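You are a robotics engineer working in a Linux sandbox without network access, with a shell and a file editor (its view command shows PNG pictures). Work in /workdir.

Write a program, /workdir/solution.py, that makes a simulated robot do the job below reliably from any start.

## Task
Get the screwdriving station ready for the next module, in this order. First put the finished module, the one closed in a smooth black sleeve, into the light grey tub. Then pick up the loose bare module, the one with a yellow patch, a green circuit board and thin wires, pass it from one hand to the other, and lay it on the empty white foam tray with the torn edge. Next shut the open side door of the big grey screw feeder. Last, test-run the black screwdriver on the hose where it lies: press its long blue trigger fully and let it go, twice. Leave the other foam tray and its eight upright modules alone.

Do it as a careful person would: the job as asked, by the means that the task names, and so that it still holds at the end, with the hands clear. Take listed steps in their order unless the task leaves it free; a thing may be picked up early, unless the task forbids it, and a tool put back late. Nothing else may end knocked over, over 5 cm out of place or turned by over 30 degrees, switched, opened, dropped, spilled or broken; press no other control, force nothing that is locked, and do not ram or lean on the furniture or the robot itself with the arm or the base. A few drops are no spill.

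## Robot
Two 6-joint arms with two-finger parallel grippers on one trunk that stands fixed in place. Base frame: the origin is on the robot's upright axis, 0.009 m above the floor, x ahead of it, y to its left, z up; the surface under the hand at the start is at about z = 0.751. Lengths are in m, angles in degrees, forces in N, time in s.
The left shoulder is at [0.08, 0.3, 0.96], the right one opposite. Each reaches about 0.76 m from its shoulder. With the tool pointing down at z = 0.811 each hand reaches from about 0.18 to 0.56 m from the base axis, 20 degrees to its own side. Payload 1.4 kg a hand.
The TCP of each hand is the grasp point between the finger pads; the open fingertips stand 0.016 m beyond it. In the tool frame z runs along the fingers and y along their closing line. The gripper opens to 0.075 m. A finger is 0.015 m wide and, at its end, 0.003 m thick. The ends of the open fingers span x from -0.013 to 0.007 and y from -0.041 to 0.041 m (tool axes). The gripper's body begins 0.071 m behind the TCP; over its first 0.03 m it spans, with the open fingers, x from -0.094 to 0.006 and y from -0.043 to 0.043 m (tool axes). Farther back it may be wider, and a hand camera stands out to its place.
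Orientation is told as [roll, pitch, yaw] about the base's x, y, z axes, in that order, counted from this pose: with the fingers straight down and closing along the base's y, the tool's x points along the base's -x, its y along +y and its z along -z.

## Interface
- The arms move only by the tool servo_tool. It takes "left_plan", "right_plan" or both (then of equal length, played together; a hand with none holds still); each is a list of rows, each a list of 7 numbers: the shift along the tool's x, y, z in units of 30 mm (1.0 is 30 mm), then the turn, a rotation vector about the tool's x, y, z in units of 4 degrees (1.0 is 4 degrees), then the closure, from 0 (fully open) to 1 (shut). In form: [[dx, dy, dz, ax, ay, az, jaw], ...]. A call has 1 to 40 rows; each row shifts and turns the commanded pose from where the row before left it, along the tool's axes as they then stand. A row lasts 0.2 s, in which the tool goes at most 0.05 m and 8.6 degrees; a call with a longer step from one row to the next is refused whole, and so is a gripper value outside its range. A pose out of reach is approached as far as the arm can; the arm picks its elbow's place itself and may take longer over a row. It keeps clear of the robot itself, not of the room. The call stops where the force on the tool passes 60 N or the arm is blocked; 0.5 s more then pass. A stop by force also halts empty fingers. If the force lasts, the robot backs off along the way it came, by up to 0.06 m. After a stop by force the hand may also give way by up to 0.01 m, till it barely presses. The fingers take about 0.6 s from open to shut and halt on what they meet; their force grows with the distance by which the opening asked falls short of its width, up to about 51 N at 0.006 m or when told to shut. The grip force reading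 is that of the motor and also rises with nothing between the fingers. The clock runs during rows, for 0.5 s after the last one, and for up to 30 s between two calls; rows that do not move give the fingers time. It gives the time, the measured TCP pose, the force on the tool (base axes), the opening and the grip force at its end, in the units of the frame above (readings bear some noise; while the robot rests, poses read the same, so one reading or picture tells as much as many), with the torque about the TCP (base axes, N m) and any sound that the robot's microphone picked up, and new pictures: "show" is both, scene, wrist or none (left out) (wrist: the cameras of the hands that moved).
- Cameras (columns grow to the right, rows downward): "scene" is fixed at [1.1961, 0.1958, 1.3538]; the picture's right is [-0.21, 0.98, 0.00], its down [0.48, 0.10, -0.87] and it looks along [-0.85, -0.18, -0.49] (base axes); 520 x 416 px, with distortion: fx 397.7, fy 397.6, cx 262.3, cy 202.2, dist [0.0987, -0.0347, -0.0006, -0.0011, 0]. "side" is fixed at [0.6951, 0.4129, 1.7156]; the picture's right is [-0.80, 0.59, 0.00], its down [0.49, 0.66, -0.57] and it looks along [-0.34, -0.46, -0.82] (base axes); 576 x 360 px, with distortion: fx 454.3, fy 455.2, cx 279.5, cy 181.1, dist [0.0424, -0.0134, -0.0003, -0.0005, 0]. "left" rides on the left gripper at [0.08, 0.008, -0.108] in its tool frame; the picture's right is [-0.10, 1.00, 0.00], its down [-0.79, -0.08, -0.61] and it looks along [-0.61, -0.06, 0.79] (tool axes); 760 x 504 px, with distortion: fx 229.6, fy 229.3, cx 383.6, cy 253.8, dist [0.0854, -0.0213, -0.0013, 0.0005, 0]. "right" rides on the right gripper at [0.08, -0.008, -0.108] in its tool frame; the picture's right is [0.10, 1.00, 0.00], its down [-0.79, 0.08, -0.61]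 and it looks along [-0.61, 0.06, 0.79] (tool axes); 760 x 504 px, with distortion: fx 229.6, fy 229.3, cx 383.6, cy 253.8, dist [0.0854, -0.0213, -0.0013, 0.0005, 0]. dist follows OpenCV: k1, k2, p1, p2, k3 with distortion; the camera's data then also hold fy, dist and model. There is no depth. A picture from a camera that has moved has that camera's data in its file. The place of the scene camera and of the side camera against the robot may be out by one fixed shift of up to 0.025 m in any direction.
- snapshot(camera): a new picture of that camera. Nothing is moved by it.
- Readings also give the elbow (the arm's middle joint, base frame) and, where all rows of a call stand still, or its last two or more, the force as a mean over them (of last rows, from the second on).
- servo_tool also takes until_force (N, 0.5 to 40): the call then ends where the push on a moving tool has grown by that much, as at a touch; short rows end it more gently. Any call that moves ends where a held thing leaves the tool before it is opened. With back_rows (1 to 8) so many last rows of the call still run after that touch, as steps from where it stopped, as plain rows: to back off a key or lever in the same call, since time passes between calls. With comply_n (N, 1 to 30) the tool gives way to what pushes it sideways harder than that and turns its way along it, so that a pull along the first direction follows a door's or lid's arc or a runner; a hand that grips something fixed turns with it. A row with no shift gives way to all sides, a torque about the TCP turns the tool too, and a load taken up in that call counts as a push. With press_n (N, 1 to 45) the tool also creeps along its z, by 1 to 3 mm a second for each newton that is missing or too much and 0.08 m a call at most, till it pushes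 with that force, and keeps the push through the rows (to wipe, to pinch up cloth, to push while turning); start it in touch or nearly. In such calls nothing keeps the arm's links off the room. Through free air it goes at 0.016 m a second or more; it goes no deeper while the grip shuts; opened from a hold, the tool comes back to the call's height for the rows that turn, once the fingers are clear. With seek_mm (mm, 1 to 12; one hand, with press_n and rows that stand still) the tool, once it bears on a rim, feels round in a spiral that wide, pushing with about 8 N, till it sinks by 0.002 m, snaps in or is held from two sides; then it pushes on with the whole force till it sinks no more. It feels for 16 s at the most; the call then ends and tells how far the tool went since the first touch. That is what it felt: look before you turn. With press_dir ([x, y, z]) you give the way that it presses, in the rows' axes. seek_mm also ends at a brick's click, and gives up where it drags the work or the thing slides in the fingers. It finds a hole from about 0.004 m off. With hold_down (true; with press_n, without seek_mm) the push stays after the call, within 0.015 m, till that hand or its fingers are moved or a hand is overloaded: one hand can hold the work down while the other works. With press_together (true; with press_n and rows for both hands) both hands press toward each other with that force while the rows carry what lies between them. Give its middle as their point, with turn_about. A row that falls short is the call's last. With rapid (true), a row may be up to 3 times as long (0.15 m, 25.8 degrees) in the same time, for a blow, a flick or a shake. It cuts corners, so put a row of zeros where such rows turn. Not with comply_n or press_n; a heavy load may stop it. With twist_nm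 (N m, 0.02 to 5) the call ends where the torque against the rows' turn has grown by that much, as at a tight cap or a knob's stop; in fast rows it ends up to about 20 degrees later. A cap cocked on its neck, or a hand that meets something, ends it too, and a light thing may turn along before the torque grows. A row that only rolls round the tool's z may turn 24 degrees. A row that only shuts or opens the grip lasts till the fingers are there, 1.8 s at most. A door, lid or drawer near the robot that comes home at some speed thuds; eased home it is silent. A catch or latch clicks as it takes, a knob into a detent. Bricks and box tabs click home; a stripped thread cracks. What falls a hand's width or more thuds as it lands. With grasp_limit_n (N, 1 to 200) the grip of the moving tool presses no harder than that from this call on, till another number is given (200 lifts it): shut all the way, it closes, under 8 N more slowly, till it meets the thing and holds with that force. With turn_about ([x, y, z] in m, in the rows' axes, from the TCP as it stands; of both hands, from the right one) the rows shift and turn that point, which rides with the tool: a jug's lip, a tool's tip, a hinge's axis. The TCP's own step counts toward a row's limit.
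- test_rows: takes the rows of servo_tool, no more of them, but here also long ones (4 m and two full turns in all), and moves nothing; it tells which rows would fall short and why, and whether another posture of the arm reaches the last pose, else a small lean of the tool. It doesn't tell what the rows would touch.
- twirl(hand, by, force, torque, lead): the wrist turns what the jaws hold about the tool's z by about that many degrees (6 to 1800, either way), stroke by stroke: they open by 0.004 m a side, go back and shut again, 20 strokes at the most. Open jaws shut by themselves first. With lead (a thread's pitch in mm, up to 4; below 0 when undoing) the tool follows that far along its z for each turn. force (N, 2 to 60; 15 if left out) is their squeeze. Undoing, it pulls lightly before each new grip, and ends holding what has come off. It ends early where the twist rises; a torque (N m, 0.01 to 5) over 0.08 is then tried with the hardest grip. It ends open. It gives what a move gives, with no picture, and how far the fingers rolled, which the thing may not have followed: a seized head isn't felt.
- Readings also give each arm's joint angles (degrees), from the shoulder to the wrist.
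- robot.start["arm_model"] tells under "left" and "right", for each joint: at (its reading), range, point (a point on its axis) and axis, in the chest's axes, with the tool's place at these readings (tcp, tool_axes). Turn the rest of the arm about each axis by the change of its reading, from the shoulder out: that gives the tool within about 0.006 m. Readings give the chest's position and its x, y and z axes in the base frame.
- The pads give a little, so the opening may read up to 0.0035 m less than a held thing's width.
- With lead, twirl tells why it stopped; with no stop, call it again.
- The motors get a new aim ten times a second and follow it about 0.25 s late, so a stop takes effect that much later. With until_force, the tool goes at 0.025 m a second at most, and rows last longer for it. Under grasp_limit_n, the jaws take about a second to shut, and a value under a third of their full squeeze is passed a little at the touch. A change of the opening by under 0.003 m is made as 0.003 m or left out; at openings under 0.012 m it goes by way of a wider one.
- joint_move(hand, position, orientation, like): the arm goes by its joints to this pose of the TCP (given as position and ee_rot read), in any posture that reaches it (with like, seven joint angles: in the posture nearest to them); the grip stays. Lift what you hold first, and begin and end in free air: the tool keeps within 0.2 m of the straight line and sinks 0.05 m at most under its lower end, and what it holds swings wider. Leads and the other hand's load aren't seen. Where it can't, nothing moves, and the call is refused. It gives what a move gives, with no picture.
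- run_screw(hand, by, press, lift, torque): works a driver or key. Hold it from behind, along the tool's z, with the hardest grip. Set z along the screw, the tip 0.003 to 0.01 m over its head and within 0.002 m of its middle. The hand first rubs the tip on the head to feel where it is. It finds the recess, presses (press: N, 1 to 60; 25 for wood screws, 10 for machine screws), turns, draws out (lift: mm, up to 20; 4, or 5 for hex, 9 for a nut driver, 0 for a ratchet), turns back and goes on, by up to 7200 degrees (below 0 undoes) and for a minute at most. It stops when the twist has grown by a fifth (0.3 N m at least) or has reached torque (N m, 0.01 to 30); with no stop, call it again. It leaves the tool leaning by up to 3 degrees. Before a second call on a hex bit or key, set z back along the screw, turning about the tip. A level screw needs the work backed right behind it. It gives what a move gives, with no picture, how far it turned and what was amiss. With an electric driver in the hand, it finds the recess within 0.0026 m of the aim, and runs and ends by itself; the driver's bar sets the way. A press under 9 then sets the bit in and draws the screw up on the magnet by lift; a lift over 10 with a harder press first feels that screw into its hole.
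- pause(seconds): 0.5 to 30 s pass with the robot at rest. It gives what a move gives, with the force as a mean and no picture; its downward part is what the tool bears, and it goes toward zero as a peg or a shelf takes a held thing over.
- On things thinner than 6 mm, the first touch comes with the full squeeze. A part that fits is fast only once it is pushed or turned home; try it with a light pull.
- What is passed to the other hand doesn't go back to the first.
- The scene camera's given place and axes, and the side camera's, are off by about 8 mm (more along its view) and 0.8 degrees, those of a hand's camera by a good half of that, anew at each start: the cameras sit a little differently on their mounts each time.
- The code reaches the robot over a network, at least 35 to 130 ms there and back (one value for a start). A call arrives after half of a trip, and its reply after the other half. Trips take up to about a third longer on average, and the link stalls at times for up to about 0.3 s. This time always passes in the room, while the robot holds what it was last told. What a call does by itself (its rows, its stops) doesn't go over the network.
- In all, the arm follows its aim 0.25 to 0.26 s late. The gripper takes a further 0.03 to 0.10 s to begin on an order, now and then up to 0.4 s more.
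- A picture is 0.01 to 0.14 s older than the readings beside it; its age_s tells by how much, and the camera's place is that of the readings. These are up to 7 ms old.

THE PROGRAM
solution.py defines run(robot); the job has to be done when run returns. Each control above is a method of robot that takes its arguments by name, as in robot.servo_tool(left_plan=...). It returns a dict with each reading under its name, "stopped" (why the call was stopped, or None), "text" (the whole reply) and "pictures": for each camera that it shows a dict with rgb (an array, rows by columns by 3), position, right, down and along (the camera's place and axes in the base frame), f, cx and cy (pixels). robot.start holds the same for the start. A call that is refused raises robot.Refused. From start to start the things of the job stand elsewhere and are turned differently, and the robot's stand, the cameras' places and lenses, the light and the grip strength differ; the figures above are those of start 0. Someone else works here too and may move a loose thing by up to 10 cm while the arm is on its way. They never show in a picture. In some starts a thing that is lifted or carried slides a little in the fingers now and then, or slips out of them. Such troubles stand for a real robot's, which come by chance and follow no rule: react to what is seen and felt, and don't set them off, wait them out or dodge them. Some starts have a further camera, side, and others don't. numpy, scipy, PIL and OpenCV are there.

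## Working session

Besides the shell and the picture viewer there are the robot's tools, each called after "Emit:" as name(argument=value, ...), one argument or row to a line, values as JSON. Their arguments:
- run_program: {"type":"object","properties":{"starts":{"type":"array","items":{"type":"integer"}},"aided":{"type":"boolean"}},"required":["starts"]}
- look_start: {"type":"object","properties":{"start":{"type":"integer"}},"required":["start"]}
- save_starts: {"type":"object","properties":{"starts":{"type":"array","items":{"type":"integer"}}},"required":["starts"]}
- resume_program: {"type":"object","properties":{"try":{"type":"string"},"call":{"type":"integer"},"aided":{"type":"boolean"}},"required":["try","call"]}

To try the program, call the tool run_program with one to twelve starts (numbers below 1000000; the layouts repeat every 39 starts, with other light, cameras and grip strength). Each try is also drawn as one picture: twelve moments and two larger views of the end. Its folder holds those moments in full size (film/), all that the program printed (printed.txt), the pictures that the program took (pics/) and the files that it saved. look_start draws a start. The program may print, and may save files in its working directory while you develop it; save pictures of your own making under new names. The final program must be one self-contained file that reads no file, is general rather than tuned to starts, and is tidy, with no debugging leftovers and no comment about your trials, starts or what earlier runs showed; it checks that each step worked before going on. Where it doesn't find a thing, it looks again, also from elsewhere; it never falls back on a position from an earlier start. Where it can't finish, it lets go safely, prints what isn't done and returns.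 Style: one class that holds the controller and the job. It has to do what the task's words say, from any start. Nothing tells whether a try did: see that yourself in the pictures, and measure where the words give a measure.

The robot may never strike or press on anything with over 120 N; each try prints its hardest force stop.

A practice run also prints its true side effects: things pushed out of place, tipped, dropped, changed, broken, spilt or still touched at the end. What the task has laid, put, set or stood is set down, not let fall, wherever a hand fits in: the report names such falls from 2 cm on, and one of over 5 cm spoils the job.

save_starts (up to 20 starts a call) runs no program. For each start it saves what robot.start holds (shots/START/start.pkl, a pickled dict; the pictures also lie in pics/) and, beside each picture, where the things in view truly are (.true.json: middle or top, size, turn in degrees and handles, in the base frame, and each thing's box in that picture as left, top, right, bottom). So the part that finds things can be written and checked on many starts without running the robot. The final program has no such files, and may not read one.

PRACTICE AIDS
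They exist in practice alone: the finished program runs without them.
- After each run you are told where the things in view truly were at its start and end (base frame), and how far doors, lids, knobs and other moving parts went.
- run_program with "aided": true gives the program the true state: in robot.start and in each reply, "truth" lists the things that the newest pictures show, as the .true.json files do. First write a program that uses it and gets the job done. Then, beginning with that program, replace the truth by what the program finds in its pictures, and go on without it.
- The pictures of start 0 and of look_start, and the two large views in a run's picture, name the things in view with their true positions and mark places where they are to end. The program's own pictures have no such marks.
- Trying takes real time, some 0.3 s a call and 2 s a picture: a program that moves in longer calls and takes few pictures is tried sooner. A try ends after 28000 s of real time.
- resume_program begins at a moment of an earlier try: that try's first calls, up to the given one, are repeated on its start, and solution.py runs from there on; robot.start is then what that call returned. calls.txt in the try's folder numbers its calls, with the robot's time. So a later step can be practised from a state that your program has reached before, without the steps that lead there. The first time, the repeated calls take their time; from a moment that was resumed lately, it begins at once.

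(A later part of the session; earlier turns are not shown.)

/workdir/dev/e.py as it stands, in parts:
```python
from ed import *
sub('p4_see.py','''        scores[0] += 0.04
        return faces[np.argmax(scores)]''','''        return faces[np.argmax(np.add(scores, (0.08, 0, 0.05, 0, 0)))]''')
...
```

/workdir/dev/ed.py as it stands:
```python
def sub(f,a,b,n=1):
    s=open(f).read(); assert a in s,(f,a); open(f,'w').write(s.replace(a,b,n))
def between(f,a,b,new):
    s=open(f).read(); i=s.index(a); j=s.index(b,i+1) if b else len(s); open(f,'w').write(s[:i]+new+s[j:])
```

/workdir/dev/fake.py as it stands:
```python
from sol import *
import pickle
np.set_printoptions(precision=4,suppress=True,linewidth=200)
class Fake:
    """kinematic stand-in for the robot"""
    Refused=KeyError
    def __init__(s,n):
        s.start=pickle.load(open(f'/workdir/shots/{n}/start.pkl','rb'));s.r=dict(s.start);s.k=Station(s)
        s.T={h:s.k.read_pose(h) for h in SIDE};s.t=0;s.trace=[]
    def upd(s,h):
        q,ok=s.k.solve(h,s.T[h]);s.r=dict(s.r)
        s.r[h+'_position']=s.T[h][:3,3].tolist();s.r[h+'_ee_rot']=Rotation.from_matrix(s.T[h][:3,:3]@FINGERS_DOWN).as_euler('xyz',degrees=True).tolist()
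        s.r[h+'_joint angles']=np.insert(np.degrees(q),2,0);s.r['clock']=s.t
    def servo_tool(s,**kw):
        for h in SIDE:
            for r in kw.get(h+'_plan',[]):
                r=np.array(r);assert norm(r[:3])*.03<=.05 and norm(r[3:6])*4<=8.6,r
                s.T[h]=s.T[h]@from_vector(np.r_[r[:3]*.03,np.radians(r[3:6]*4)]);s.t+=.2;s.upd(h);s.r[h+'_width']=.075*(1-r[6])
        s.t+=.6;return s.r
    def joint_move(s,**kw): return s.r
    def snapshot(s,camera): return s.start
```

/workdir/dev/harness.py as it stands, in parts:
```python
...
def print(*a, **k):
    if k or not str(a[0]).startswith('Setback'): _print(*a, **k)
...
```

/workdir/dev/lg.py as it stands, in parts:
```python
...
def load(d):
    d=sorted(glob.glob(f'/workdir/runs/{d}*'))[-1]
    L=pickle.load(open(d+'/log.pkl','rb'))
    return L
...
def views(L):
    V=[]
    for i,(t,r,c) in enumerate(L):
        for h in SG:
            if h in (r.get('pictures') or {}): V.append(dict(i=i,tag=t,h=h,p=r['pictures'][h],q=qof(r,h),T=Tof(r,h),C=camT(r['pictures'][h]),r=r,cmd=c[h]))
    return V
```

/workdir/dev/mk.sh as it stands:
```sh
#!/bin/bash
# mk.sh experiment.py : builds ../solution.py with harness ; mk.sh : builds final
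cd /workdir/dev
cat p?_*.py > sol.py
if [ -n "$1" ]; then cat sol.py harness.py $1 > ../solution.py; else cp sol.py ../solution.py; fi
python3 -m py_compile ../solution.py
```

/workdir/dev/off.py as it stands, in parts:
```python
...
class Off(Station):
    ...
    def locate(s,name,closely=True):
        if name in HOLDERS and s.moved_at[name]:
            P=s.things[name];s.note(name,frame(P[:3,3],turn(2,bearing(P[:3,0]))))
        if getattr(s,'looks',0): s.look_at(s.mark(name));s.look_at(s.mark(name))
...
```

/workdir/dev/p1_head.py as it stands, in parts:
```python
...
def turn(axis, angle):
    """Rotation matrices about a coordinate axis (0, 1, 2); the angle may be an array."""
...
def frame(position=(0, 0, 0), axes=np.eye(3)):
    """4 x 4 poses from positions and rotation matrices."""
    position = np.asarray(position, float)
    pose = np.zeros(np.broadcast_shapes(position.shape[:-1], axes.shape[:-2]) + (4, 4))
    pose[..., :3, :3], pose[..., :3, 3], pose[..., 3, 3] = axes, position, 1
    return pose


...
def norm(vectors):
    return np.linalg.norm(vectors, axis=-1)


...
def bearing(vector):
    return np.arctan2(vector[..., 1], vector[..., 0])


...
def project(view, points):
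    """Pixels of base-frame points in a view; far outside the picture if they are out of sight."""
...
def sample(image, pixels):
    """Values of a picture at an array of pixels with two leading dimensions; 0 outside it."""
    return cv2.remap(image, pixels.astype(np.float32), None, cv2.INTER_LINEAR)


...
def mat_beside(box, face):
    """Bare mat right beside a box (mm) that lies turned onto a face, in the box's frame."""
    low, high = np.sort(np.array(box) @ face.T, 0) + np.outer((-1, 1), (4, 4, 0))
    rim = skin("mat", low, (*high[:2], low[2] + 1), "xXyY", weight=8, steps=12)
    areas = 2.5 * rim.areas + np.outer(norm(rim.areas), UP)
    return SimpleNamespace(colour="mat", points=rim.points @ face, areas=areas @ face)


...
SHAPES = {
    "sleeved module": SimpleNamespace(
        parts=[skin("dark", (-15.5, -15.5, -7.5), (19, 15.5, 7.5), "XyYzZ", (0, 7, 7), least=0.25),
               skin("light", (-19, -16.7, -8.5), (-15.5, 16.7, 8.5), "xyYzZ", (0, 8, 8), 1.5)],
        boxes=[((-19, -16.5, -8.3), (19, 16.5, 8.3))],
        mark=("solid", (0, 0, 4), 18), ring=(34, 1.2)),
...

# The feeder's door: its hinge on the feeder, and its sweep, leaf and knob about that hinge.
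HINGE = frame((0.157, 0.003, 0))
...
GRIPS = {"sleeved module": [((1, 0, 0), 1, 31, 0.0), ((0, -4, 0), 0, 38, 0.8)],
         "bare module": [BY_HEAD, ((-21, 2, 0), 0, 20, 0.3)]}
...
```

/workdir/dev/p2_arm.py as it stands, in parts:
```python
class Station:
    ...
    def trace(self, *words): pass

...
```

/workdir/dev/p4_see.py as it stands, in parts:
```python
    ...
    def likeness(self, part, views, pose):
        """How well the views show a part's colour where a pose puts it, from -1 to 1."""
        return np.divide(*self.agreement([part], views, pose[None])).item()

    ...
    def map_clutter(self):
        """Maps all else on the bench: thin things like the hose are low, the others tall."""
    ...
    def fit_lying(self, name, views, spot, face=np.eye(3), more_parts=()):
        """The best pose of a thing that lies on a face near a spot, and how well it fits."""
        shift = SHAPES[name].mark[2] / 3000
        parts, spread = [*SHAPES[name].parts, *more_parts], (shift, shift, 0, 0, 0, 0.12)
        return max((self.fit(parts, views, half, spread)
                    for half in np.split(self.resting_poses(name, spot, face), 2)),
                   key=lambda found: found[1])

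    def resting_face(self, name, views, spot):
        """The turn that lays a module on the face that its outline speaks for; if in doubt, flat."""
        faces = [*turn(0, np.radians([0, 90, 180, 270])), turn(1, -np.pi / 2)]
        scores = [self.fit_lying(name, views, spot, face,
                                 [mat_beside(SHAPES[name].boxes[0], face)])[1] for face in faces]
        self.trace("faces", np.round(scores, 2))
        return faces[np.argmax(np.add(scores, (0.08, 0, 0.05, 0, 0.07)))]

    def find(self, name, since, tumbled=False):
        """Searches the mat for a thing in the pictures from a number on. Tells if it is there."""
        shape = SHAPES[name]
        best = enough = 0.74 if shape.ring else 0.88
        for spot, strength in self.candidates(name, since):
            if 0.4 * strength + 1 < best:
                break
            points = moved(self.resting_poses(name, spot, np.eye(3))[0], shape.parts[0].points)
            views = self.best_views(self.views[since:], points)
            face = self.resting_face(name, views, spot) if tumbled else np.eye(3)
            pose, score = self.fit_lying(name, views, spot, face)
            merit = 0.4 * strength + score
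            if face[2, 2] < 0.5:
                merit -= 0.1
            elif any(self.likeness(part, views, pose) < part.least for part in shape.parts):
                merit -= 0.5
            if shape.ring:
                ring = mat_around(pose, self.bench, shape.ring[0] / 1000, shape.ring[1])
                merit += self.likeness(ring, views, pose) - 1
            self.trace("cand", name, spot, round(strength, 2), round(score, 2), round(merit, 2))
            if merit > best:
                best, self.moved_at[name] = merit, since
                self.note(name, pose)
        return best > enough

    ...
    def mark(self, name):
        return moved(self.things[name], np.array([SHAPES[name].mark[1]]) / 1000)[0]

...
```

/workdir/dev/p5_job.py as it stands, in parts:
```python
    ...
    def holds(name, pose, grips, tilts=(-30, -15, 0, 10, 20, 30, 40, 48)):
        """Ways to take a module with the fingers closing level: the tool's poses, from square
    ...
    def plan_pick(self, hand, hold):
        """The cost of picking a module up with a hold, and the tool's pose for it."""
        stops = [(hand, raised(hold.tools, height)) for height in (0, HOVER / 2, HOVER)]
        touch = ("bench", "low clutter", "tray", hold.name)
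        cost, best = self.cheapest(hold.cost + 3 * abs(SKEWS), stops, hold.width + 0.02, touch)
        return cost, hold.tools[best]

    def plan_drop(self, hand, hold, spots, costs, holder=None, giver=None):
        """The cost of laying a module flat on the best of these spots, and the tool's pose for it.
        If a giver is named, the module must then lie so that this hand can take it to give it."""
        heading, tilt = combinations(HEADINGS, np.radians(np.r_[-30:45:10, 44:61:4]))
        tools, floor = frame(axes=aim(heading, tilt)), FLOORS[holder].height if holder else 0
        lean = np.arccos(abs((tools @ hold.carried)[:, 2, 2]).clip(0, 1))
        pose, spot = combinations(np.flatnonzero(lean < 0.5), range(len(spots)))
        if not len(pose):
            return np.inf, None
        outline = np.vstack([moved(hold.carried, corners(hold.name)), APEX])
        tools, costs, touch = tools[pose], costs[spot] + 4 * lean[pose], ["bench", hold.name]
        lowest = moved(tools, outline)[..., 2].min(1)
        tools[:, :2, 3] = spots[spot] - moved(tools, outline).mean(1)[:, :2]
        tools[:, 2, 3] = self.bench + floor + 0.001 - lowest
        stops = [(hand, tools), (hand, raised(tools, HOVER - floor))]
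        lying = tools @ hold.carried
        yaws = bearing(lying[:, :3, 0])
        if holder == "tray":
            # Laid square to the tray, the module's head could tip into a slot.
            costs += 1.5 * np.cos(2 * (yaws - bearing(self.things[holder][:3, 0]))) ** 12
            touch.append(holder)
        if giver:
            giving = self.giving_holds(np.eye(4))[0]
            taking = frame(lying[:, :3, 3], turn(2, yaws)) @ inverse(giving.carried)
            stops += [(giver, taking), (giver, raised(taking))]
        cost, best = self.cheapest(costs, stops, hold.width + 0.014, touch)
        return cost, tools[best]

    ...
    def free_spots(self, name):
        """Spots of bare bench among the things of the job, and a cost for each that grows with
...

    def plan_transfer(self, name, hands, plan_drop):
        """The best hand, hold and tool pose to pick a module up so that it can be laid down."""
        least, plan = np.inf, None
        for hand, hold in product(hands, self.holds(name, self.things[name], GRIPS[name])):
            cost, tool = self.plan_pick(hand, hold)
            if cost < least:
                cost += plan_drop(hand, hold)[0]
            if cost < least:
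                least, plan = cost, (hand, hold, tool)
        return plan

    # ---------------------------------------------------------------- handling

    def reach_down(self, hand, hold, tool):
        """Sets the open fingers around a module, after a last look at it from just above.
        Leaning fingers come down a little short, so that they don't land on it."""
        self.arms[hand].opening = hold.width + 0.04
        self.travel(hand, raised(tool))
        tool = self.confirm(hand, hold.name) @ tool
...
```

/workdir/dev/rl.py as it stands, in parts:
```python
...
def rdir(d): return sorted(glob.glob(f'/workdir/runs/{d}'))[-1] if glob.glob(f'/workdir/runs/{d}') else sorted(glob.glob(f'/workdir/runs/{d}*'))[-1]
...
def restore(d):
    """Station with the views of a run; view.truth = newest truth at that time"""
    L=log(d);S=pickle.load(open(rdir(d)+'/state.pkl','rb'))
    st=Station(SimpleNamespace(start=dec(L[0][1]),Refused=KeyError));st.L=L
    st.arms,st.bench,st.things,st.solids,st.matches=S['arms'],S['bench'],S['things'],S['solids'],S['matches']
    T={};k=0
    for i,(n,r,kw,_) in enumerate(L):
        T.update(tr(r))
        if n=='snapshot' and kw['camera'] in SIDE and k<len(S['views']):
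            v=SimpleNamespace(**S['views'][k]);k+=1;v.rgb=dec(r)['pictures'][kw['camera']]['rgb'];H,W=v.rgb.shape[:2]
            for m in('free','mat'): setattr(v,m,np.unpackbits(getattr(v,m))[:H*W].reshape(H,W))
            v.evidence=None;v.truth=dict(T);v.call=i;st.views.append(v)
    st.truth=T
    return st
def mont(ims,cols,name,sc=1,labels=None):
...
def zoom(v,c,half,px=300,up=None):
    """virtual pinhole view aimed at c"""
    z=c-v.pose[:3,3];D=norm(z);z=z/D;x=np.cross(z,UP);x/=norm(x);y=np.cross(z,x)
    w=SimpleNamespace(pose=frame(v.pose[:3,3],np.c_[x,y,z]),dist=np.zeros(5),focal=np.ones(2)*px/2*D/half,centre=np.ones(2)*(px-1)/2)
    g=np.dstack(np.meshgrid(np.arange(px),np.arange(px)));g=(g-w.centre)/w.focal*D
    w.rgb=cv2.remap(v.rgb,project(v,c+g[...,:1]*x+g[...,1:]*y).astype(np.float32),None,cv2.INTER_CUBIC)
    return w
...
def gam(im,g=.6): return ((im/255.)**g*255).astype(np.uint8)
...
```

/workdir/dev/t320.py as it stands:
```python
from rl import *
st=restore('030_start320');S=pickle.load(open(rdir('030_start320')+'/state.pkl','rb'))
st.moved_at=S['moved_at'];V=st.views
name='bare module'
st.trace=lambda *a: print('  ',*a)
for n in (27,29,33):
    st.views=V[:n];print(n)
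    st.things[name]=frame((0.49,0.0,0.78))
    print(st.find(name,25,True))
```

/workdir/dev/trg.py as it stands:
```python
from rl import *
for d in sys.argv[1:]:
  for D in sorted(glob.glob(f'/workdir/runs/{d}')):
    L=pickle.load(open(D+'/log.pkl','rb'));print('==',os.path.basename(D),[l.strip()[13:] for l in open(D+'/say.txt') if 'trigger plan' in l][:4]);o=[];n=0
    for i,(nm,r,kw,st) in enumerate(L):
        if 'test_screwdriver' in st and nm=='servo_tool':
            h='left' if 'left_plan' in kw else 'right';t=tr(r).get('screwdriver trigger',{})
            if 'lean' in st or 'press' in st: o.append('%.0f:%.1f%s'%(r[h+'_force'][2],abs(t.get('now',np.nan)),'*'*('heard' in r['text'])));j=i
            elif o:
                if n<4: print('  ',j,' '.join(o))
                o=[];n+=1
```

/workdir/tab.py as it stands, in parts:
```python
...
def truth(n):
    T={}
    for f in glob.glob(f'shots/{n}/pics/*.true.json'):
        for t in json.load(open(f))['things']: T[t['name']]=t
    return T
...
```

```bash
cd /workdir/dev && python3 - <<'E'
from ed import *
between('p4_see.py','    def resting_face(','    def find(','''    def resting_face(self, name, views, spot):
        """The turn that lays a module on the face that its outline and colours speak for."""
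        merits = []
        for face, odds in FACES:
            mat = mat_beside(SHAPES[name].boxes[0], face)
            pose, score = self.fit_lying(name, views, spot, face, [mat])
            colour = self.likeness(SHAPES[name].parts[0], views, pose)
            merits.append(odds + score + 0.2 * max(colour, 0))
        self.trace("faces", np.round(merits, 2))
        return FACES[np.argmax(merits)][0]

''')
sub('p1_head.py','''# The feeder's door: its hinge''','''# How a module may come to rest (flat, upside down, on a side, on its cap), and how readily.
FACES = [(np.eye(3), 0.08), (turn(0, np.pi), 0.05), (turn(0, np.pi / 2), 0),
         (turn(0, -np.pi / 2), 0), (turn(1, -np.pi / 2), 0.06)]

# The feeder's door: its hinge''')
sub('p5_job.py','''        yaws = bearing(lying[:, :3, 0])
''','''        yaws = bearing(lying[:, :3, 0])
        costs += 3 * (lying[:, 2, 2] < 0)
''')
between('p5_job.py','    def plan_transfer(','    # ---------------------------------------------------------------- handling','''    def plan_transfer(self, name, hands, plan_drop):
        """The best hand, hold and tool pose to pick a module up so that it can be laid down."""
        least, plan = np.inf, None
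        for hand, hold in product(hands, self.holds(name, self.things[name], GRIPS[name])):
            cost, tool = self.plan_pick(hand, hold)
            if cost < least:
                cost += plan_drop(hand, hold)[0]
            if cost < least:
                least, plan = cost, (hand, hold, tool)
        return plan

    def plan_shift(self, name, hands, giver=None):
        """Plans to pick a module up only to lay it on the bench in a better way."""
        spots = self.free_spots(name)
        return self.plan_transfer(
            name, hands, lambda hand, hold: self.plan_drop(hand, hold, *spots, giver=giver))

''')
E
grep -n "plan_transfer" -B3 -A8 p5_job.py | sed -n '28,100p'
```

```text
217-            return
218-        spots = self.free_spots(name)
219:        plan = self.plan_transfer(name, [giver],
220-                                  lambda hand, hold: self.plan_drop(hand, hold, *spots, giver=hand))
221-        if plan:
222-            self.pick(*plan)
223-            self.lay_aside(giver, giver)
224-        else:
225-            self.nudge_toward(name, giver)
226-
227-    def present(self, giver):
--
342-            self.locate(name)
343-            if self.is_in_holder(name):
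344-                return True
345:            plan = self.plan_transfer(name, SIDE, self.plan_delivery)
346-            if not plan:
347-                tub = self.things["tub"][:3, 3]
348-                self.nudge_toward(name, min(SIDE, key=lambda hand: norm(self.arms[hand].base - tub)))
349-                return False
350-            self.pick(*plan)
351-        self.deliver(self.carrier())
352-        return False
353-
--
360-            elif self.is_in_holder(name):
361-                return True
362-            else:
363:                plan = self.plan_transfer(name, [self.receiver], self.plan_delivery)
364-                require(plan, f"the {self.receiver} hand can't get at the {name}")
365-                self.pick(*plan)
366-        hand = self.carrier()
367-        if hand and not self.receiver:
368-            if self.arms[hand].load.width < 0.01:
369-                self.hand_over(hand)
370-            else:
371-                self.lay_aside(hand, hand)
```

```bash
cd /workdir/dev && python3 - <<'E'
from ed import *
sub('p5_job.py','''        spots = self.free_spots(name)
        plan = self.plan_transfer(name, [giver],
                                  lambda hand, hold: self.plan_drop(hand, hold, *spots, giver=hand))
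''','''        plan = self.plan_shift(name, [giver], giver)
''')
sub('p5_job.py','''                plan = self.plan_transfer(name, [self.receiver], self.plan_delivery)
''','''                plan = (self.plan_transfer(name, [self.receiver], self.plan_delivery)
                        or self.plan_shift(name, [self.receiver]))
''')
E
./mk.sh x6.py; python3 t320.py 2>&1 | grep -v "faces\| -[01]\.[0-9]*$"; python3 -c "
for s in (320,1454,80,328,315,286,442,432): print(s, s//39%6, s%39)"
```

```text
27
   cand bare module [0.49  0.008] 1.41 0.5 0.63
   cand bare module [ 0.758 -0.12 ] 0.6 0.1 0.17
   cand bare module [ 0.822 -0.136] 0.56 0.22 0.21
False
29
   cand bare module [0.492 0.008] 1.48 0.51 0.99
   cand bare module [ 0.616 -0.148] 0.81 0.65 0.15
   cand bare module [ 0.664 -0.128] 0.77 0.08 0.23
True
33
   cand bare module [0.492 0.01 ] 1.45 0.53 1.0
   cand bare module [ 0.344 -0.364] 0.59 0.46 0.05
   cand bare module [ 0.482 -0.52 ] 0.58 0.17 0.11
True
320 2 8
1454 1 11
80 2 2
328 2 16
315 2 3
286 1 13
442 5 13
432 5 3
```

Emit:
run_program(
  starts=[320,1454,80,315,432],
  aided=true,
)

```text
start 320: the program ran to its end; ended at 372 s after 187 calls; force stops 0; side effects: none; picture: runs/032_start320/film.png
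truly, at the start (base frame, m): sleeved module middle [0.347, -0.113, 0.775], turned -58.0 degrees; pass tub middle [0.381, 0.233, 0.783], turned 33.0 degrees; electronics module middle [0.448, 0.013, 0.775], turned -167.0 degrees; torn foam tray middle [0.684, 0.06, 0.773], turned 73.0 degrees; separator door middle [0.627, -0.195, 0.98], turned to 43.7 degrees (shut 0.0, open 110.0); screwdriver trigger middle [0.443, -0.272, 0.809], turned to -0.0 degrees (shut 0.0, open 3.0); screwdriver direction switch middle [0.395, -0.31, 0.806], slid to -0.004 (shut -0.004, open 0.004); auto-feed screwdriver middle [0.482, -0.219, 0.788], turned -138.0 degrees; clear screw tube middle [0.504, -0.265, 0.829]; round sticker middle [0.565, 0.176, 0.767], turned -18.0 degrees; screwdriver hose bundle middle [0.53, -0.381, 0.774]; tape strip middle [0.521, 0.11, 0.767], turned -88.0 degrees; feeder power switch middle [0.59, -0.381, 1.081], turned to 24.0 degrees (shut -24.0, open 24.0); vibration dial middle [0.613, -0.309, 1.075], turned to 0.0 degrees (shut -110.0, open 110.0); screw feeder middle [0.72, -0.35, 0.916], turned -171.0 degrees; counter reset button middle [0.657, -0.365, 1.068], slid to -0.0 (shut 0.0, open 0.002)
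truly, at the end (base frame, m): sleeved module middle [0.379, 0.231, 0.779], turned -60.0 degrees; pass tub middle [0.381, 0.233, 0.783], turned 33.0 degrees; electronics module middle [0.673, 0.055, 0.789], turned 140.0 degrees; torn foam tray middle [0.683, 0.061, 0.773], turned 73.0 degrees; separator door middle [0.618, -0.241, 0.98], turned to -0.0 degrees (shut 0.0, open 110.0); screwdriver trigger middle [0.443, -0.272, 0.809], turned to -0.0 degrees (shut 0.0, open 3.0); screwdriver direction switch middle [0.395, -0.31, 0.806], slid to -0.004 (shut -0.004, open 0.004); screwdriver hose bundle middle [0.53, -0.381, 0.774]; clear screw tube middle [0.504, -0.265, 0.829]; module holder middle [0.474, 0.681, 0.783], turned -85.0 degrees; auto-feed screwdriver middle [0.481, -0.219, 0.788], turned -138.0 degrees; feeder power switch middle [0.59, -0.381, 1.081], turned to 24.0 degrees (shut -24.0, open 24.0); vibration dial middle [0.613, -0.309, 1.075], turned to 0.0 degrees (shut -110.0, open 110.0)
truly, parts that move: separator door turns from 0 (shut) to 110 (open) degrees: 43.7 at the start, -0 to 43.7 on the way, -0 at the end; screwdriver trigger turns from 0 (shut) to 3 (open) degrees: -0 at the start, -0 to 3.4 on the way, -0 at the end; screwdriver direction switch slides from -4 (shut) to 4 (open) mm: -4 at the start, -4 to -4 on the way, -4 at the end; feeder power switch turns from -24 (shut) to 24 (open) degrees: 24 at the start, 24 to 24 on the way, 24 at the end; vibration dial turns from -110 (shut) to 110 (open) degrees: 0 at the start, 0 to 0 on the way, 0 at the end; counter reset button slides from 0 (shut) to 2 (open) mm: -0 at the start, -0 to -0 on the way, -0 at the end; manual feed button slides from 0 (shut) to 2 (open) mm: -0 at the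 start, -0 to -0 on the way, -0 at the end; change bit button slides from 0 (shut) to 2 (open) mm: -0 at the start, -0 to -0 on the way, -0 at the end
The job is done.

start 1454: the program ran to its end; ended at 400 s after 208 calls; force stops 0; side effects: none; picture: runs/032_start1454/film.png
truly, at the start (base frame, m): sleeved module middle [0.451, 0.128, 0.777], turned -22.0 degrees; pass tub middle [0.445, 0.386, 0.786], turned -31.0 degrees; electronics module middle [0.488, 0.237, 0.777], turned 32.0 degrees; torn foam tray middle [0.668, 0.49, 0.775], turned -5.0 degrees; separator door middle [0.726, 0.227, 0.982], turned to 44.6 degrees (shut 0.0, open 110.0); screwdriver trigger middle [0.621, 0.055, 0.811], turned to -0.0 degrees (shut 0.0, open 3.0); round sticker middle [0.458, 0.49, 0.769], turned 18.0 degrees; auto-feed screwdriver middle [0.622, 0.121, 0.79], turned -102.0 degrees; clear screw tube middle [0.666, 0.096, 0.831]; screwdriver direction switch middle [0.605, -0.004, 0.808], slid to -0.004 (shut -0.004, open 0.004); manual feed button middle [0.829, 0.269, 0.826], slid to -0.0 (shut 0.0, open 0.002); change bit button middle [0.827, 0.268, 0.8], slid to -0.0 (shut 0.0, open 0.002)
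truly, at the end (base frame, m): sleeved module middle [0.444, 0.386, 0.781], turned 61.0 degrees; pass tub middle [0.445, 0.386, 0.786], turned -31.0 degrees; electronics module middle [0.667, 0.501, 0.791], turned 21.0 degrees; torn foam tray middle [0.668, 0.49, 0.775], turned -5.0 degrees; separator door middle [0.745, 0.183, 0.982], turned to 0.0 degrees (shut 0.0, open 110.0); screwdriver trigger middle [0.621, 0.055, 0.811], turned to -0.0 degrees (shut 0.0, open 3.0); round sticker middle [0.458, 0.49, 0.769], turned 18.0 degrees; module holder middle [0.089, 0.847, 0.784], turned -49.0 degrees
truly, parts that move: separator door turns from 0 (shut) to 110 (open) degrees: 44.6 at the start, 0 to 44.6 on the way, 0 at the end; screwdriver trigger turns from 0 (shut) to 3 (open) degrees: -0 at the start, -0 to 3 on the way, -0 at the end; screwdriver direction switch slides from -4 (shut) to 4 (open) mm: -4 at the start, -4 to -4 on the way, -4 at the end; manual feed button slides from 0 (shut) to 2 (open) mm: -0 at the start, -0 to -0 on the way, -0 at the end; change bit button slides from 0 (shut) to 2 (open) mm: -0 at the start, -0 to -0 on the way, -0 at the end; vibration dial turns from -110 (shut) to 110 (open) degrees: 0 at the start, 0 to 0 on the way, -0 at the end; hopper lid turns from 0 (shut) to 108 (open) degrees: -0 at the start, -0 to -0 on the way, -0 at the end; feeder power switch turns from -24 (shut) to 24 (open) degrees: 24 at the start, 24 to 24 on the way, 24 at the end
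The job is done.

start 80: the program ran to its end; ended at 332 s after 168 calls; force stops 0; side effects: none; picture: runs/032_start80/film.png
truly, at the start (base frame, m): sleeved module middle [0.483, -0.072, 0.777], turned -20.0 degrees; pass tub middle [0.293, 0.131, 0.786], turned 162.0 degrees; electronics module middle [0.343, -0.021, 0.777], turned 115.0 degrees; torn foam tray middle [0.539, 0.148, 0.776], turned 20.0 degrees; separator door middle [0.754, 0.037, 0.983], turned to 45.6 degrees (shut 0.0, open 110.0); screwdriver trigger middle [0.655, -0.139, 0.811], turned to -0.0 degrees (shut 0.0, open 3.0); round sticker middle [0.477, 0.29, 0.769], turned 20.0 degrees; tape strip middle [0.483, 0.211, 0.769], turned -50.0 degrees; screwdriver direction switch middle [0.641, -0.198, 0.808], slid to -0.004 (shut -0.004, open 0.004); auto-feed screwdriver middle [0.654, -0.073, 0.79], turned -100.0 degrees; clear screw tube middle [0.699, -0.096, 0.831]; screwdriver hose bundle middle [0.767, -0.184, 0.776]; reject tub middle [0.339, 0.684, 0.786], turned -46.0 degrees
truly, at the end (base frame, m): sleeved module middle [0.294, 0.135, 0.781], turned 80.0 degrees; pass tub middle [0.293, 0.131, 0.786], turned 162.0 degrees; electronics module middle [0.531, 0.16, 0.792], turned 62.0 degrees; torn foam tray middle [0.539, 0.149, 0.776], turned 20.0 degrees; separator door middle [0.775, -0.007, 0.983], turned to 0.0 degrees (shut 0.0, open 110.0); screwdriver trigger middle [0.656, -0.139, 0.811], turned to -0.0 degrees (shut 0.0, open 3.0); module holder middle [0.096, 0.634, 0.784], turned -47.0 degrees; reject tub middle [0.339, 0.684, 0.786], turned -46.0 degrees; test button middle [0.179, 0.806, 0.83], slid to -0.0 (shut 0.0, open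 0.002); round sticker middle [0.477, 0.29, 0.769], turned 20.0 degrees; module tester middle [0.188, 0.842, 0.811], turned -50.0 degrees; tape strip middle [0.483, 0.211, 0.769], turned -50.0 degrees; belt speed dial middle [0.409, 0.873, 0.943], turned to 0.0 degrees (shut -100.0, open 100.0)
truly, parts that move: separator door turns from 0 (shut) to 110 (open) degrees: 45.6 at the start, 0 to 45.6 on the way, 0 at the end; screwdriver trigger turns from 0 (shut) to 3 (open) degrees: -0 at the start, -0 to 2.9 on the way, -0 at the end; screwdriver direction switch slides from -4 (shut) to 4 (open) mm: -4 at the start, -4 to -4 on the way, -4 at the end; tester power switch turns from -24 (shut) to 24 (open) degrees: -24 at the start, -24 to -24 on the way, -24 at the end; test button slides from 0 (shut) to 2 (open) mm: -0 at the start, -0 to -0 on the way, -0 at the end; bench lamp switch turns from -24 (shut) to 24 (open) degrees: 24 at the start, 24 to 24 on the way, 24 at the end; tester spring pins slides from 0 (shut) to 5 (open) mm: -0 at the start, -0 to -0 on the way, -0 at the end; belt speed dial turns from -100 (shut) to 100 (open) degrees: 0 at the start, 0 to 0 on the way, 0 at the end
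The job is done.

start 315: the program ran to its end; ended at 314 s after 152 calls; force stops 0; side effects: none; picture: runs/032_start315/film.png
truly, at the start (base frame, m): sleeved module middle [0.356, -0.103, 0.775], turned -61.0 degrees; pass tub middle [0.373, 0.246, 0.784], turned 95.0 degrees; electronics module middle [0.447, 0.105, 0.775], turned 139.0 degrees; torn foam tray middle [0.685, 0.033, 0.774], turned 93.0 degrees; separator door middle [0.628, -0.204, 0.981], turned to 40.0 degrees (shut 0.0, open 110.0); screwdriver trigger middle [0.441, -0.266, 0.809], turned to -0.0 degrees (shut 0.0, open 3.0); screwdriver direction switch middle [0.391, -0.301, 0.806], slid to -0.004 (shut -0.004, open 0.004); auto-feed screwdriver middle [0.483, -0.216, 0.788], turned -141.0 degrees; clear screw tube middle [0.502, -0.263, 0.829]; screwdriver hose bundle middle [0.514, -0.384, 0.774]; round sticker middle [0.591, 0.173, 0.767], turned -21.0 degrees; tape strip middle [0.543, 0.11, 0.767], turned -92.0 degrees; feeder power switch middle [0.581, -0.384, 1.081], turned to 24.0 degrees (shut -24.0, open 24.0); vibration dial middle [0.608, -0.313, 1.075], turned to 0.0 degrees (shut -110.0, open 110.0); screw feeder middle [0.713, -0.361, 0.917], turned -175.0 degrees; counter reset button middle [0.649, -0.372, 1.068], slid to -0.0 (shut 0.0, open 0.002)
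truly, at the end (base frame, m): sleeved module middle [0.376, 0.247, 0.779], turned 0.0 degrees; pass tub middle [0.373, 0.246, 0.784], turned 95.0 degrees; electronics module middle [0.682, 0.034, 0.789], turned -30.0 degrees; torn foam tray middle [0.685, 0.033, 0.774], turned 93.0 degrees; separator door middle [0.618, -0.246, 0.981], turned to 0.0 degrees (shut 0.0, open 110.0); screwdriver trigger middle [0.441, -0.266, 0.809], turned to -0.0 degrees (shut 0.0, open 3.0); screwdriver direction switch middle [0.391, -0.301, 0.806], slid to -0.004 (shut -0.004, open 0.004); screwdriver hose bundle middle [0.514, -0.384, 0.774]; clear screw tube middle [0.502, -0.263, 0.83]; feeder power switch middle [0.581, -0.384, 1.081], turned to 24.0 degrees (shut -24.0, open 24.0); auto-feed screwdriver middle [0.483, -0.216, 0.788], turned -141.0 degrees; module holder middle [0.532, 0.684, 0.783], turned -88.0 degrees; vibration dial middle [0.608, -0.313, 1.075], turned to -0.0 degrees (shut -110.0, open 110.0)
truly, parts that move: separator door turns from 0 (shut) to 110 (open) degrees: 40 at the start, 0 to 40 on the way, 0 at the end; screwdriver trigger turns from 0 (shut) to 3 (open) degrees: -0 at the start, -0 to 3.4 on the way, -0 at the end; screwdriver direction switch slides from -4 (shut) to 4 (open) mm: -4 at the start, -4 to -4 on the way, -4 at the end; feeder power switch turns from -24 (shut) to 24 (open) degrees: 24 at the start, 24 to 24 on the way, 24 at the end; vibration dial turns from -110 (shut) to 110 (open) degrees: 0 at the start, 0 to 0 on the way, -0 at the end; counter reset button slides from 0 (shut) to 2 (open) mm: -0 at the start, -0 to -0 on the way, -0 at the end; manual feed button slides from 0 (shut) to 2 (open) mm: -0 at the start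, -0 to -0 on the way, -0 at the end; change bit button slides from 0 (shut) to 2 (open) mm: -0 at the start, -0 to -0 on the way, -0 at the end
The job is done.

start 432: the program ran to its end; ended at 806 s after 232 calls; force stops 0; side effects: module tipped; picture: runs/032_start432/film.png
truly, at the start (base frame, m): sleeved module middle [0.356, -0.103, 0.775], turned -61.0 degrees; pass tub middle [0.373, 0.246, 0.784], turned 95.0 degrees; electronics module middle [0.447, 0.105, 0.775], turned 139.0 degrees; torn foam tray middle [0.685, 0.033, 0.774], turned 93.0 degrees; separator door middle [0.628, -0.204, 0.981], turned to 40.0 degrees (shut 0.0, open 110.0); screwdriver trigger middle [0.441, -0.266, 0.809], turned to -0.0 degrees (shut 0.0, open 3.0); screwdriver direction switch middle [0.391, -0.301, 0.806], slid to -0.004 (shut -0.004, open 0.004); auto-feed screwdriver middle [0.483, -0.216, 0.788], turned -141.0 degrees; clear screw tube middle [0.502, -0.263, 0.829]; screwdriver hose bundle middle [0.514, -0.384, 0.774]; round sticker middle [0.591, 0.173, 0.767], turned -21.0 degrees; tape strip middle [0.543, 0.11, 0.767], turned -92.0 degrees; feeder power switch middle [0.581, -0.384, 1.081], turned to 24.0 degrees (shut -24.0, open 24.0); vibration dial middle [0.608, -0.313, 1.075], turned to 0.0 degrees (shut -110.0, open 110.0); screw feeder middle [0.713, -0.361, 0.917], turned -175.0 degrees; counter reset button middle [0.649, -0.372, 1.068], slid to -0.0 (shut 0.0, open 0.002)
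truly, at the end (base frame, m): sleeved module middle [0.372, 0.244, 0.779], turned 2.0 degrees; pass tub middle [0.373, 0.246, 0.784], turned 95.0 degrees; electronics module middle [0.59, 0.075, 0.798], turned 28.0 degrees; torn foam tray middle [0.686, 0.033, 0.774], turned 92.0 degrees; separator door middle [0.628, -0.204, 0.981], turned to 40.0 degrees (shut 0.0, open 110.0); screwdriver trigger middle [0.441, -0.266, 0.809], turned to -0.0 degrees (shut 0.0, open 3.0); screwdriver direction switch middle [0.391, -0.301, 0.806], slid to -0.004 (shut -0.004, open 0.004); screwdriver hose bundle middle [0.514, -0.384, 0.774]; clear screw tube middle [0.502, -0.263, 0.829]; feeder power switch middle [0.581, -0.384, 1.081], turned to 24.0 degrees (shut -24.0, open 24.0); auto-feed screwdriver middle [0.483, -0.216, 0.788], turned -141.0 degrees; module holder middle [0.532, 0.684, 0.783], turned -88.0 degrees; vibration dial middle [0.608, -0.313, 1.075], turned to 0.0 degrees (shut -110.0, open 110.0)
truly, parts that move: separator door turns from 0 (shut) to 110 (open) degrees: 40 at the start, 40 to 40 on the way, 40 at the end; screwdriver trigger turns from 0 (shut) to 3 (open) degrees: -0 at the start, -0 to -0 on the way, -0 at the end; screwdriver direction switch slides from -4 (shut) to 4 (open) mm: -4 at the start, -4 to -4 on the way, -4 at the end; feeder power switch turns from -24 (shut) to 24 (open) degrees: 24 at the start, 24 to 24 on the way, 24 at the end; vibration dial turns from -110 (shut) to 110 (open) degrees: 0 at the start, 0 to 0 on the way, 0 at the end; counter reset button slides from 0 (shut) to 2 (open) mm: -0 at the start, -0 to -0 on the way, -0 at the end; manual feed button slides from 0 (shut) to 2 (open) mm: -0 at the start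, -0 to -0 on the way, -0 at the end; change bit button slides from 0 (shut) to 2 (open) mm: -0 at the start, -0 to -0 on the way, -0 at the end
Not done: pass the bare module over and lay it on the tray; shut the feeder's door; test-run the screwdriver twice
```

```bash
cd /workdir/dev; python3 rev.py '032_start432' '032_start320' | cut -c1-260; python3 trg.py '032_start1454' '032_start80'; sed -n '/FAULT/,$p' ../runs/032_start432/say.txt | grep -v "faces\|in holder" | cut -c1-110 | head -40; python3 - <<'E'
from rl import *
st=restore('032_start432');ims=[];lab=[];last=None
for k,v in enumerate(st.views):
    t=v.truth['electronics module'];c=np.array(t['centre'])
    if k>22 and (t['centre'],t['tilt'])!=last: print(k,v.call,t['centre'],t['yaw'],t['tilt']);last=(t['centre'],t['tilt'])
    if k>23 and len(ims)<8 and norm(c-v.pose[:3,3])<.3 and sample(v.free,project(v,c[None])[None]).mean()>.5: ims.append(gam(zoom(v,c,.06,220).rgb,.8));lab.append(f'{k}')
mont(ims,4,'o',labels=lab)
E
```

```text
== 032_start432
   c.sleev 0.86/1; grip 35,2,35; c.tub 0.83/4; h.sleev 1.9; c.bare 0.76/2; in hand 0.93,0.9; c.tray 0.74/5; h.bare 0.3,0.44,0.46,0.46,0.54,0.5,0.5,0.5
   :!! fault mode 5 ('bare module', False, 'travel', 2)
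   96 v25 t193:!! FAULT at 98 8 13
   96 v25 t193:!! the bare module is not in the left hand None
   103 v26 t211:!! the bare module is nowhere to be seen None
   127 v37 t317:!! the bare module is nowhere to be seen None
   151 v48 t414:!! the bare module is nowhere to be seen None
   177 v59 t530:!! the bare module is nowhere to be seen None
   203 v70 t651:!! the bare module is nowhere to be seen None
   
== 032_start320
   c.sleev 0.83/0; grip 32,2,35,36; c.tub 0.93/2; h.sleev 1.9; c.bare 0.42/1,0.71/2; in hand 0.94,0.94; h.bare 0.4,0.41,0.38,0.37,0.36,2.8; c.tray 0.85/6; door 40/0.97,0/1.02; c.screw 0.93/3
   :!! fault mode 2 ('bare module', False, 'travel', 1)
   83 v25 t163:!! FAULT at 85 8 19
   83 v25 t163:!! the bare module is not in the left hand None
   137:attempt>shut_door>servo_tool ['click']
== 032_start1454 ['left 2.9 [330.  22. -90.]']
   190 4:0.0 5:0.0 10:0.0 12:0.0 16:0.1 17:0.6 19:0.8 23:1.2 24:1.6 27:2.1* 26:2.2 29:2.8 1:0.0
   206 5:0.0 7:0.0 10:0.0 16:0.0 16:0.2 19:0.8 21:1.2 23:1.5 25:1.8 28:2.2* 27:2.3 31:3.0 2:0.0
== 032_start80 ['right 3.69 [20. 30. 90.]']
   149 5:0.0 8:0.0 11:0.0 14:0.1 15:0.7 20:1.1 22:1.6 25:2.0* 28:2.5 28:2.6 28:2.9 1:0.0
   166 5:0.0 8:0.0 11:0.0 14:0.2 18:0.6 21:1.1 22:1.6 25:2.1* 28:2.4 28:2.6 27:2.8 0:0.0
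  !! FAULT at 98 8 13
   confirm tray 0.74 5.0 0.85
  !! the bare module is not in the left hand None
[103 v26 t211] locate bare module
  !! the bare module is nowhere to be seen None
[127 v37 t317] locate bare module
  !! the bare module is nowhere to be seen None
[151 v48 t414] locate bare module
  !! the bare module is nowhere to be seen None
[177 v59 t530] locate bare module
  !! the bare module is nowhere to be seen None
[203 v70 t651] locate bare module
  !! the bare module is nowhere to be seen None
[231 v81 t801] finish
cpu 325.71250317199997 477760 379800
23 83 [0.486, 0.081, 0.815] -82.0 1
25 99 [0.613, 0.077, 0.796] 5.0 49
26 105 [0.59, 0.075, 0.798] 28.0 90
```

View /workdir/v/o.png

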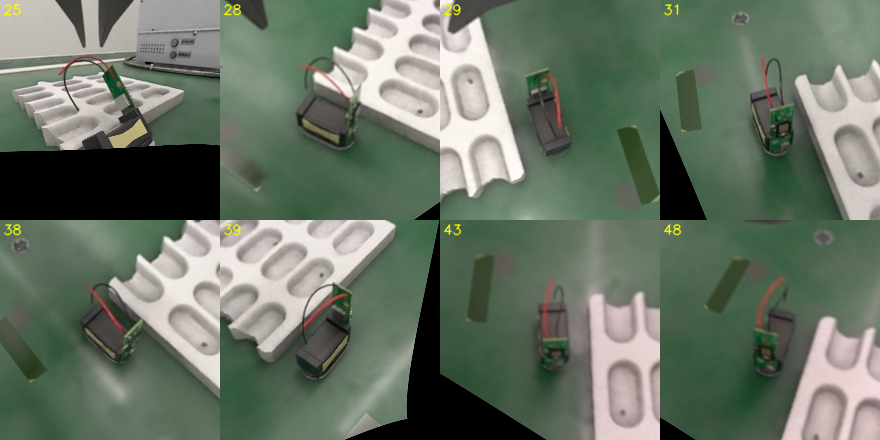

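```bash
cd /workdir/dev && cat > t320.py <<'E'
from rl import *
name='bare module'
for run,since,ns,at in (('032_start432',26,(28,30,33),(0.68,0.04,0.78)),('030_start453',26,(29,32),(0.68,0.04,0.78)),('030_start320',25,(29,),(0.68,0.06,0.78))):
    st=restore(run);S=pickle.load(open(rdir(run)+'/state.pkl','rb'));st.moved_at=S['moved_at'];V=st.views
    st.views=V[:14];st.map_clutter()
    st.trace=lambda *a: a[0]=='cand' and a[-1]>0.1 and print('  ',*a[2:])
    for n in ns:
        st.views=V[:n];st.things[name]=frame(at)
        print(run,n,st.find(name,since,True),st.things[name][2,:3].round(1),st.mark(name))
E
python3 t320.py; cat off.py | head -40; cat offall.sh
```

```text
032_start432 28 False [0. 0. 1.] [0.659 0.04  0.784]
   [0.59 0.08] 1.29 0.69 0.51
   [ 0.748 -0.156] 0.91 0.2 0.42
   [ 0.704 -0.16 ] 0.88 0.06 0.29
032_start432 30 False [0. 0. 1.] [0.659 0.04  0.784]
   [0.588 0.082] 1.19 0.62 0.38
   [ 0.748 -0.156] 0.92 0.14 0.37
   [ 0.702 -0.16 ] 0.87 0.02 0.25
032_start432 33 False [0. 0. 1.] [0.659 0.04  0.784]
   [0.61 0.  ] 1.26 0.76 0.53
   [ 0.714 -0.17 ] 0.85 0.12 0.35
   [ 0.74 -0.17] 0.85 0.16 0.36
030_start453 29 False [0. 0. 1.] [0.659 0.04  0.784]
   [0.608 0.   ] 1.16 0.63 0.3
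   [ 0.578 -0.094] 0.98 0.01 0.25
030_start453 32 False [0. 0. 1.] [0.659 0.04  0.784]
   [0.492 0.008] 1.38 0.51 0.95
   [ 0.18 -0.18] 0.95 0.68 0.95
   [ 0.756 -0.118] 0.94 0.1 0.31
   [ 0.664 -0.128] 0.93 0.08 0.29
030_start320 29 True [1. 0. 0.] [0.4981 0.008  0.7737]
from fake import *
from rl import truepose, NAMES
import sys,os,time
os.chdir('/workdir');sys.path.insert(0,'/workdir');from tab import truth
class Off(Station):
    def __init__(s,n,seed=0):
        super().__init__(Fake(n));T=s.T=truth(n);s.bench=T['pass tub']['foot_top_z'][0];s.out=[];s.angle=np.radians(T['separator door']['now']);s.ming=1;s.maxz=0
        R=np.random.default_rng(n+100*seed)
        for k in SHAPES: s.note(k,truepose(T,k))
        if seed:
            for k in HOLDERS:
                for _ in range(50):
                    P=frame(turn(2,R.uniform(0,7))[:,0]*R.uniform(.05,.1))@s.things[k]@frame(axes=turn(2,R.uniform(-3,3)))
                    if s.room(P[None,:2,3],k).min()>.05 and P[0,3]>.2: s.note(k,P);break
        for h in SIDE: s.slide(h,s.parking(h,0))
    def survey(s): s.solids['door']=[block(*DOOR_SWEEP,s.things['feeder']@HINGE)];return True
    def look(s,h):
        v=SimpleNamespace(pose=s.tool(h)@s.arms[h].mount);s.views.append(v);return v
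    def locate(s,name,closely=True):
        if name in HOLDERS and s.moved_at[name]:
            P=s.things[name];s.note(name,frame(P[:3,3],turn(2,bearing(P[:3,0]))))
        if getattr(s,'looks',0): s.look_at(s.mark(name));s.look_at(s.mark(name))
    def confirm(s,h,n): s.look(h);return np.eye(4)
    def is_holding(s,h): return True
    def fit(s,parts,views,seeds,*a): return seeds[0],1
    def grip(s,h,hold):
        s.set_fingers(h,hold.width);s.arms[h].load=hold;s.solids.pop(hold.name,None);s.out.append(f'{h[0].upper()}{hold.width*1000:.0f}/{s.tilt(h)}')
    def tilt(s,h): return round(np.degrees(np.arccos(-s.tool(h)[2,2])))
    def unload(s,h):
        n=s.arms[h].load.name;super().unload(h);s.out.append('drop/%d(%d)'%(s.tilt(h),1000*norm((s.things[n]-s.things[HOLDERS[n]])[:2,3])))
    def nudge_toward(s,*a): s.out.append('NUDGE');super().nudge_toward(*a)
    def see_door(s):
        if s.door_pushes: s.angle=0
        F=s.things['feeder']
        if getattr(s,'looks',0):
            for spot,side in (((0.07, .03, 0.2), (-.3, 1, 0.2)),((0.07, 0.03, 0.2), (0.3, 1, 0.2))):
                v=s.look_at(moved(F,[spot])[0],F[:3,:3]@side);s.out.append(str((moved(inverse(F),[v.pose[:3,3]])[0]*100).round().astype(int)))
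        s.solids['door']=[block(*b,F@HINGE@frame(axes=turn(2,-s.angle))) for b in DOOR_BOXES];return s.angle
    def press(s,*a): return True
    def route(s,h,g):
export OMP_NUM_THREADS=1 OPENBLAS_NUM_THREADS=1; (timeout 560 python3 off.py $1 $3 > /tmp/o1 2>&1 &  timeout 560 python3 off.py $2 $3 > /tmp/o0 2>&1; wait); grep -h -E "Setback|Not done|Error" /tmp/o0 /tmp/o1 | cut -c1-400; cat /tmp/o? | wc -l
```

```bash
cd /workdir/dev && grep -n "def look(" -A48 p3_cal.py; python3 - <<'E'
from rl import *
st=restore('030_start320');ims=[];c=np.array([.18,-.18,.775])
for k in range(25,29):
    v=st.views[k];z=zoom(v,c,.12,220).rgb;v2=SimpleNamespace(**{**vars(v),'rgb':v.rgb*v.free[...,None]});ims+=[gam(z,.7),gam(zoom(v2,c,.12,220).rgb,.7)]
mont(ims,4,'o')
E
```

```text
211:    def look(self, hand):
212-        """Takes a picture, finds its pose on the mat and corrects the arm by it."""
213-        arm, view = self.arms[hand], self.take_view(hand)
214-        self.map_texture(view)
215-        self.link_view(len(self.views) - 1, 6, 3)
216-        self.adjust(0.004, 4)
217-        model = self.camera_poses(hand, view.joints, arm.errors)
218-        camera = arm.mount @ from_vector(arm.errors[12:18])
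219-        arm.rest_error = camera @ inverse(model) @ view.pose @ inverse(camera)
220-        return view
```

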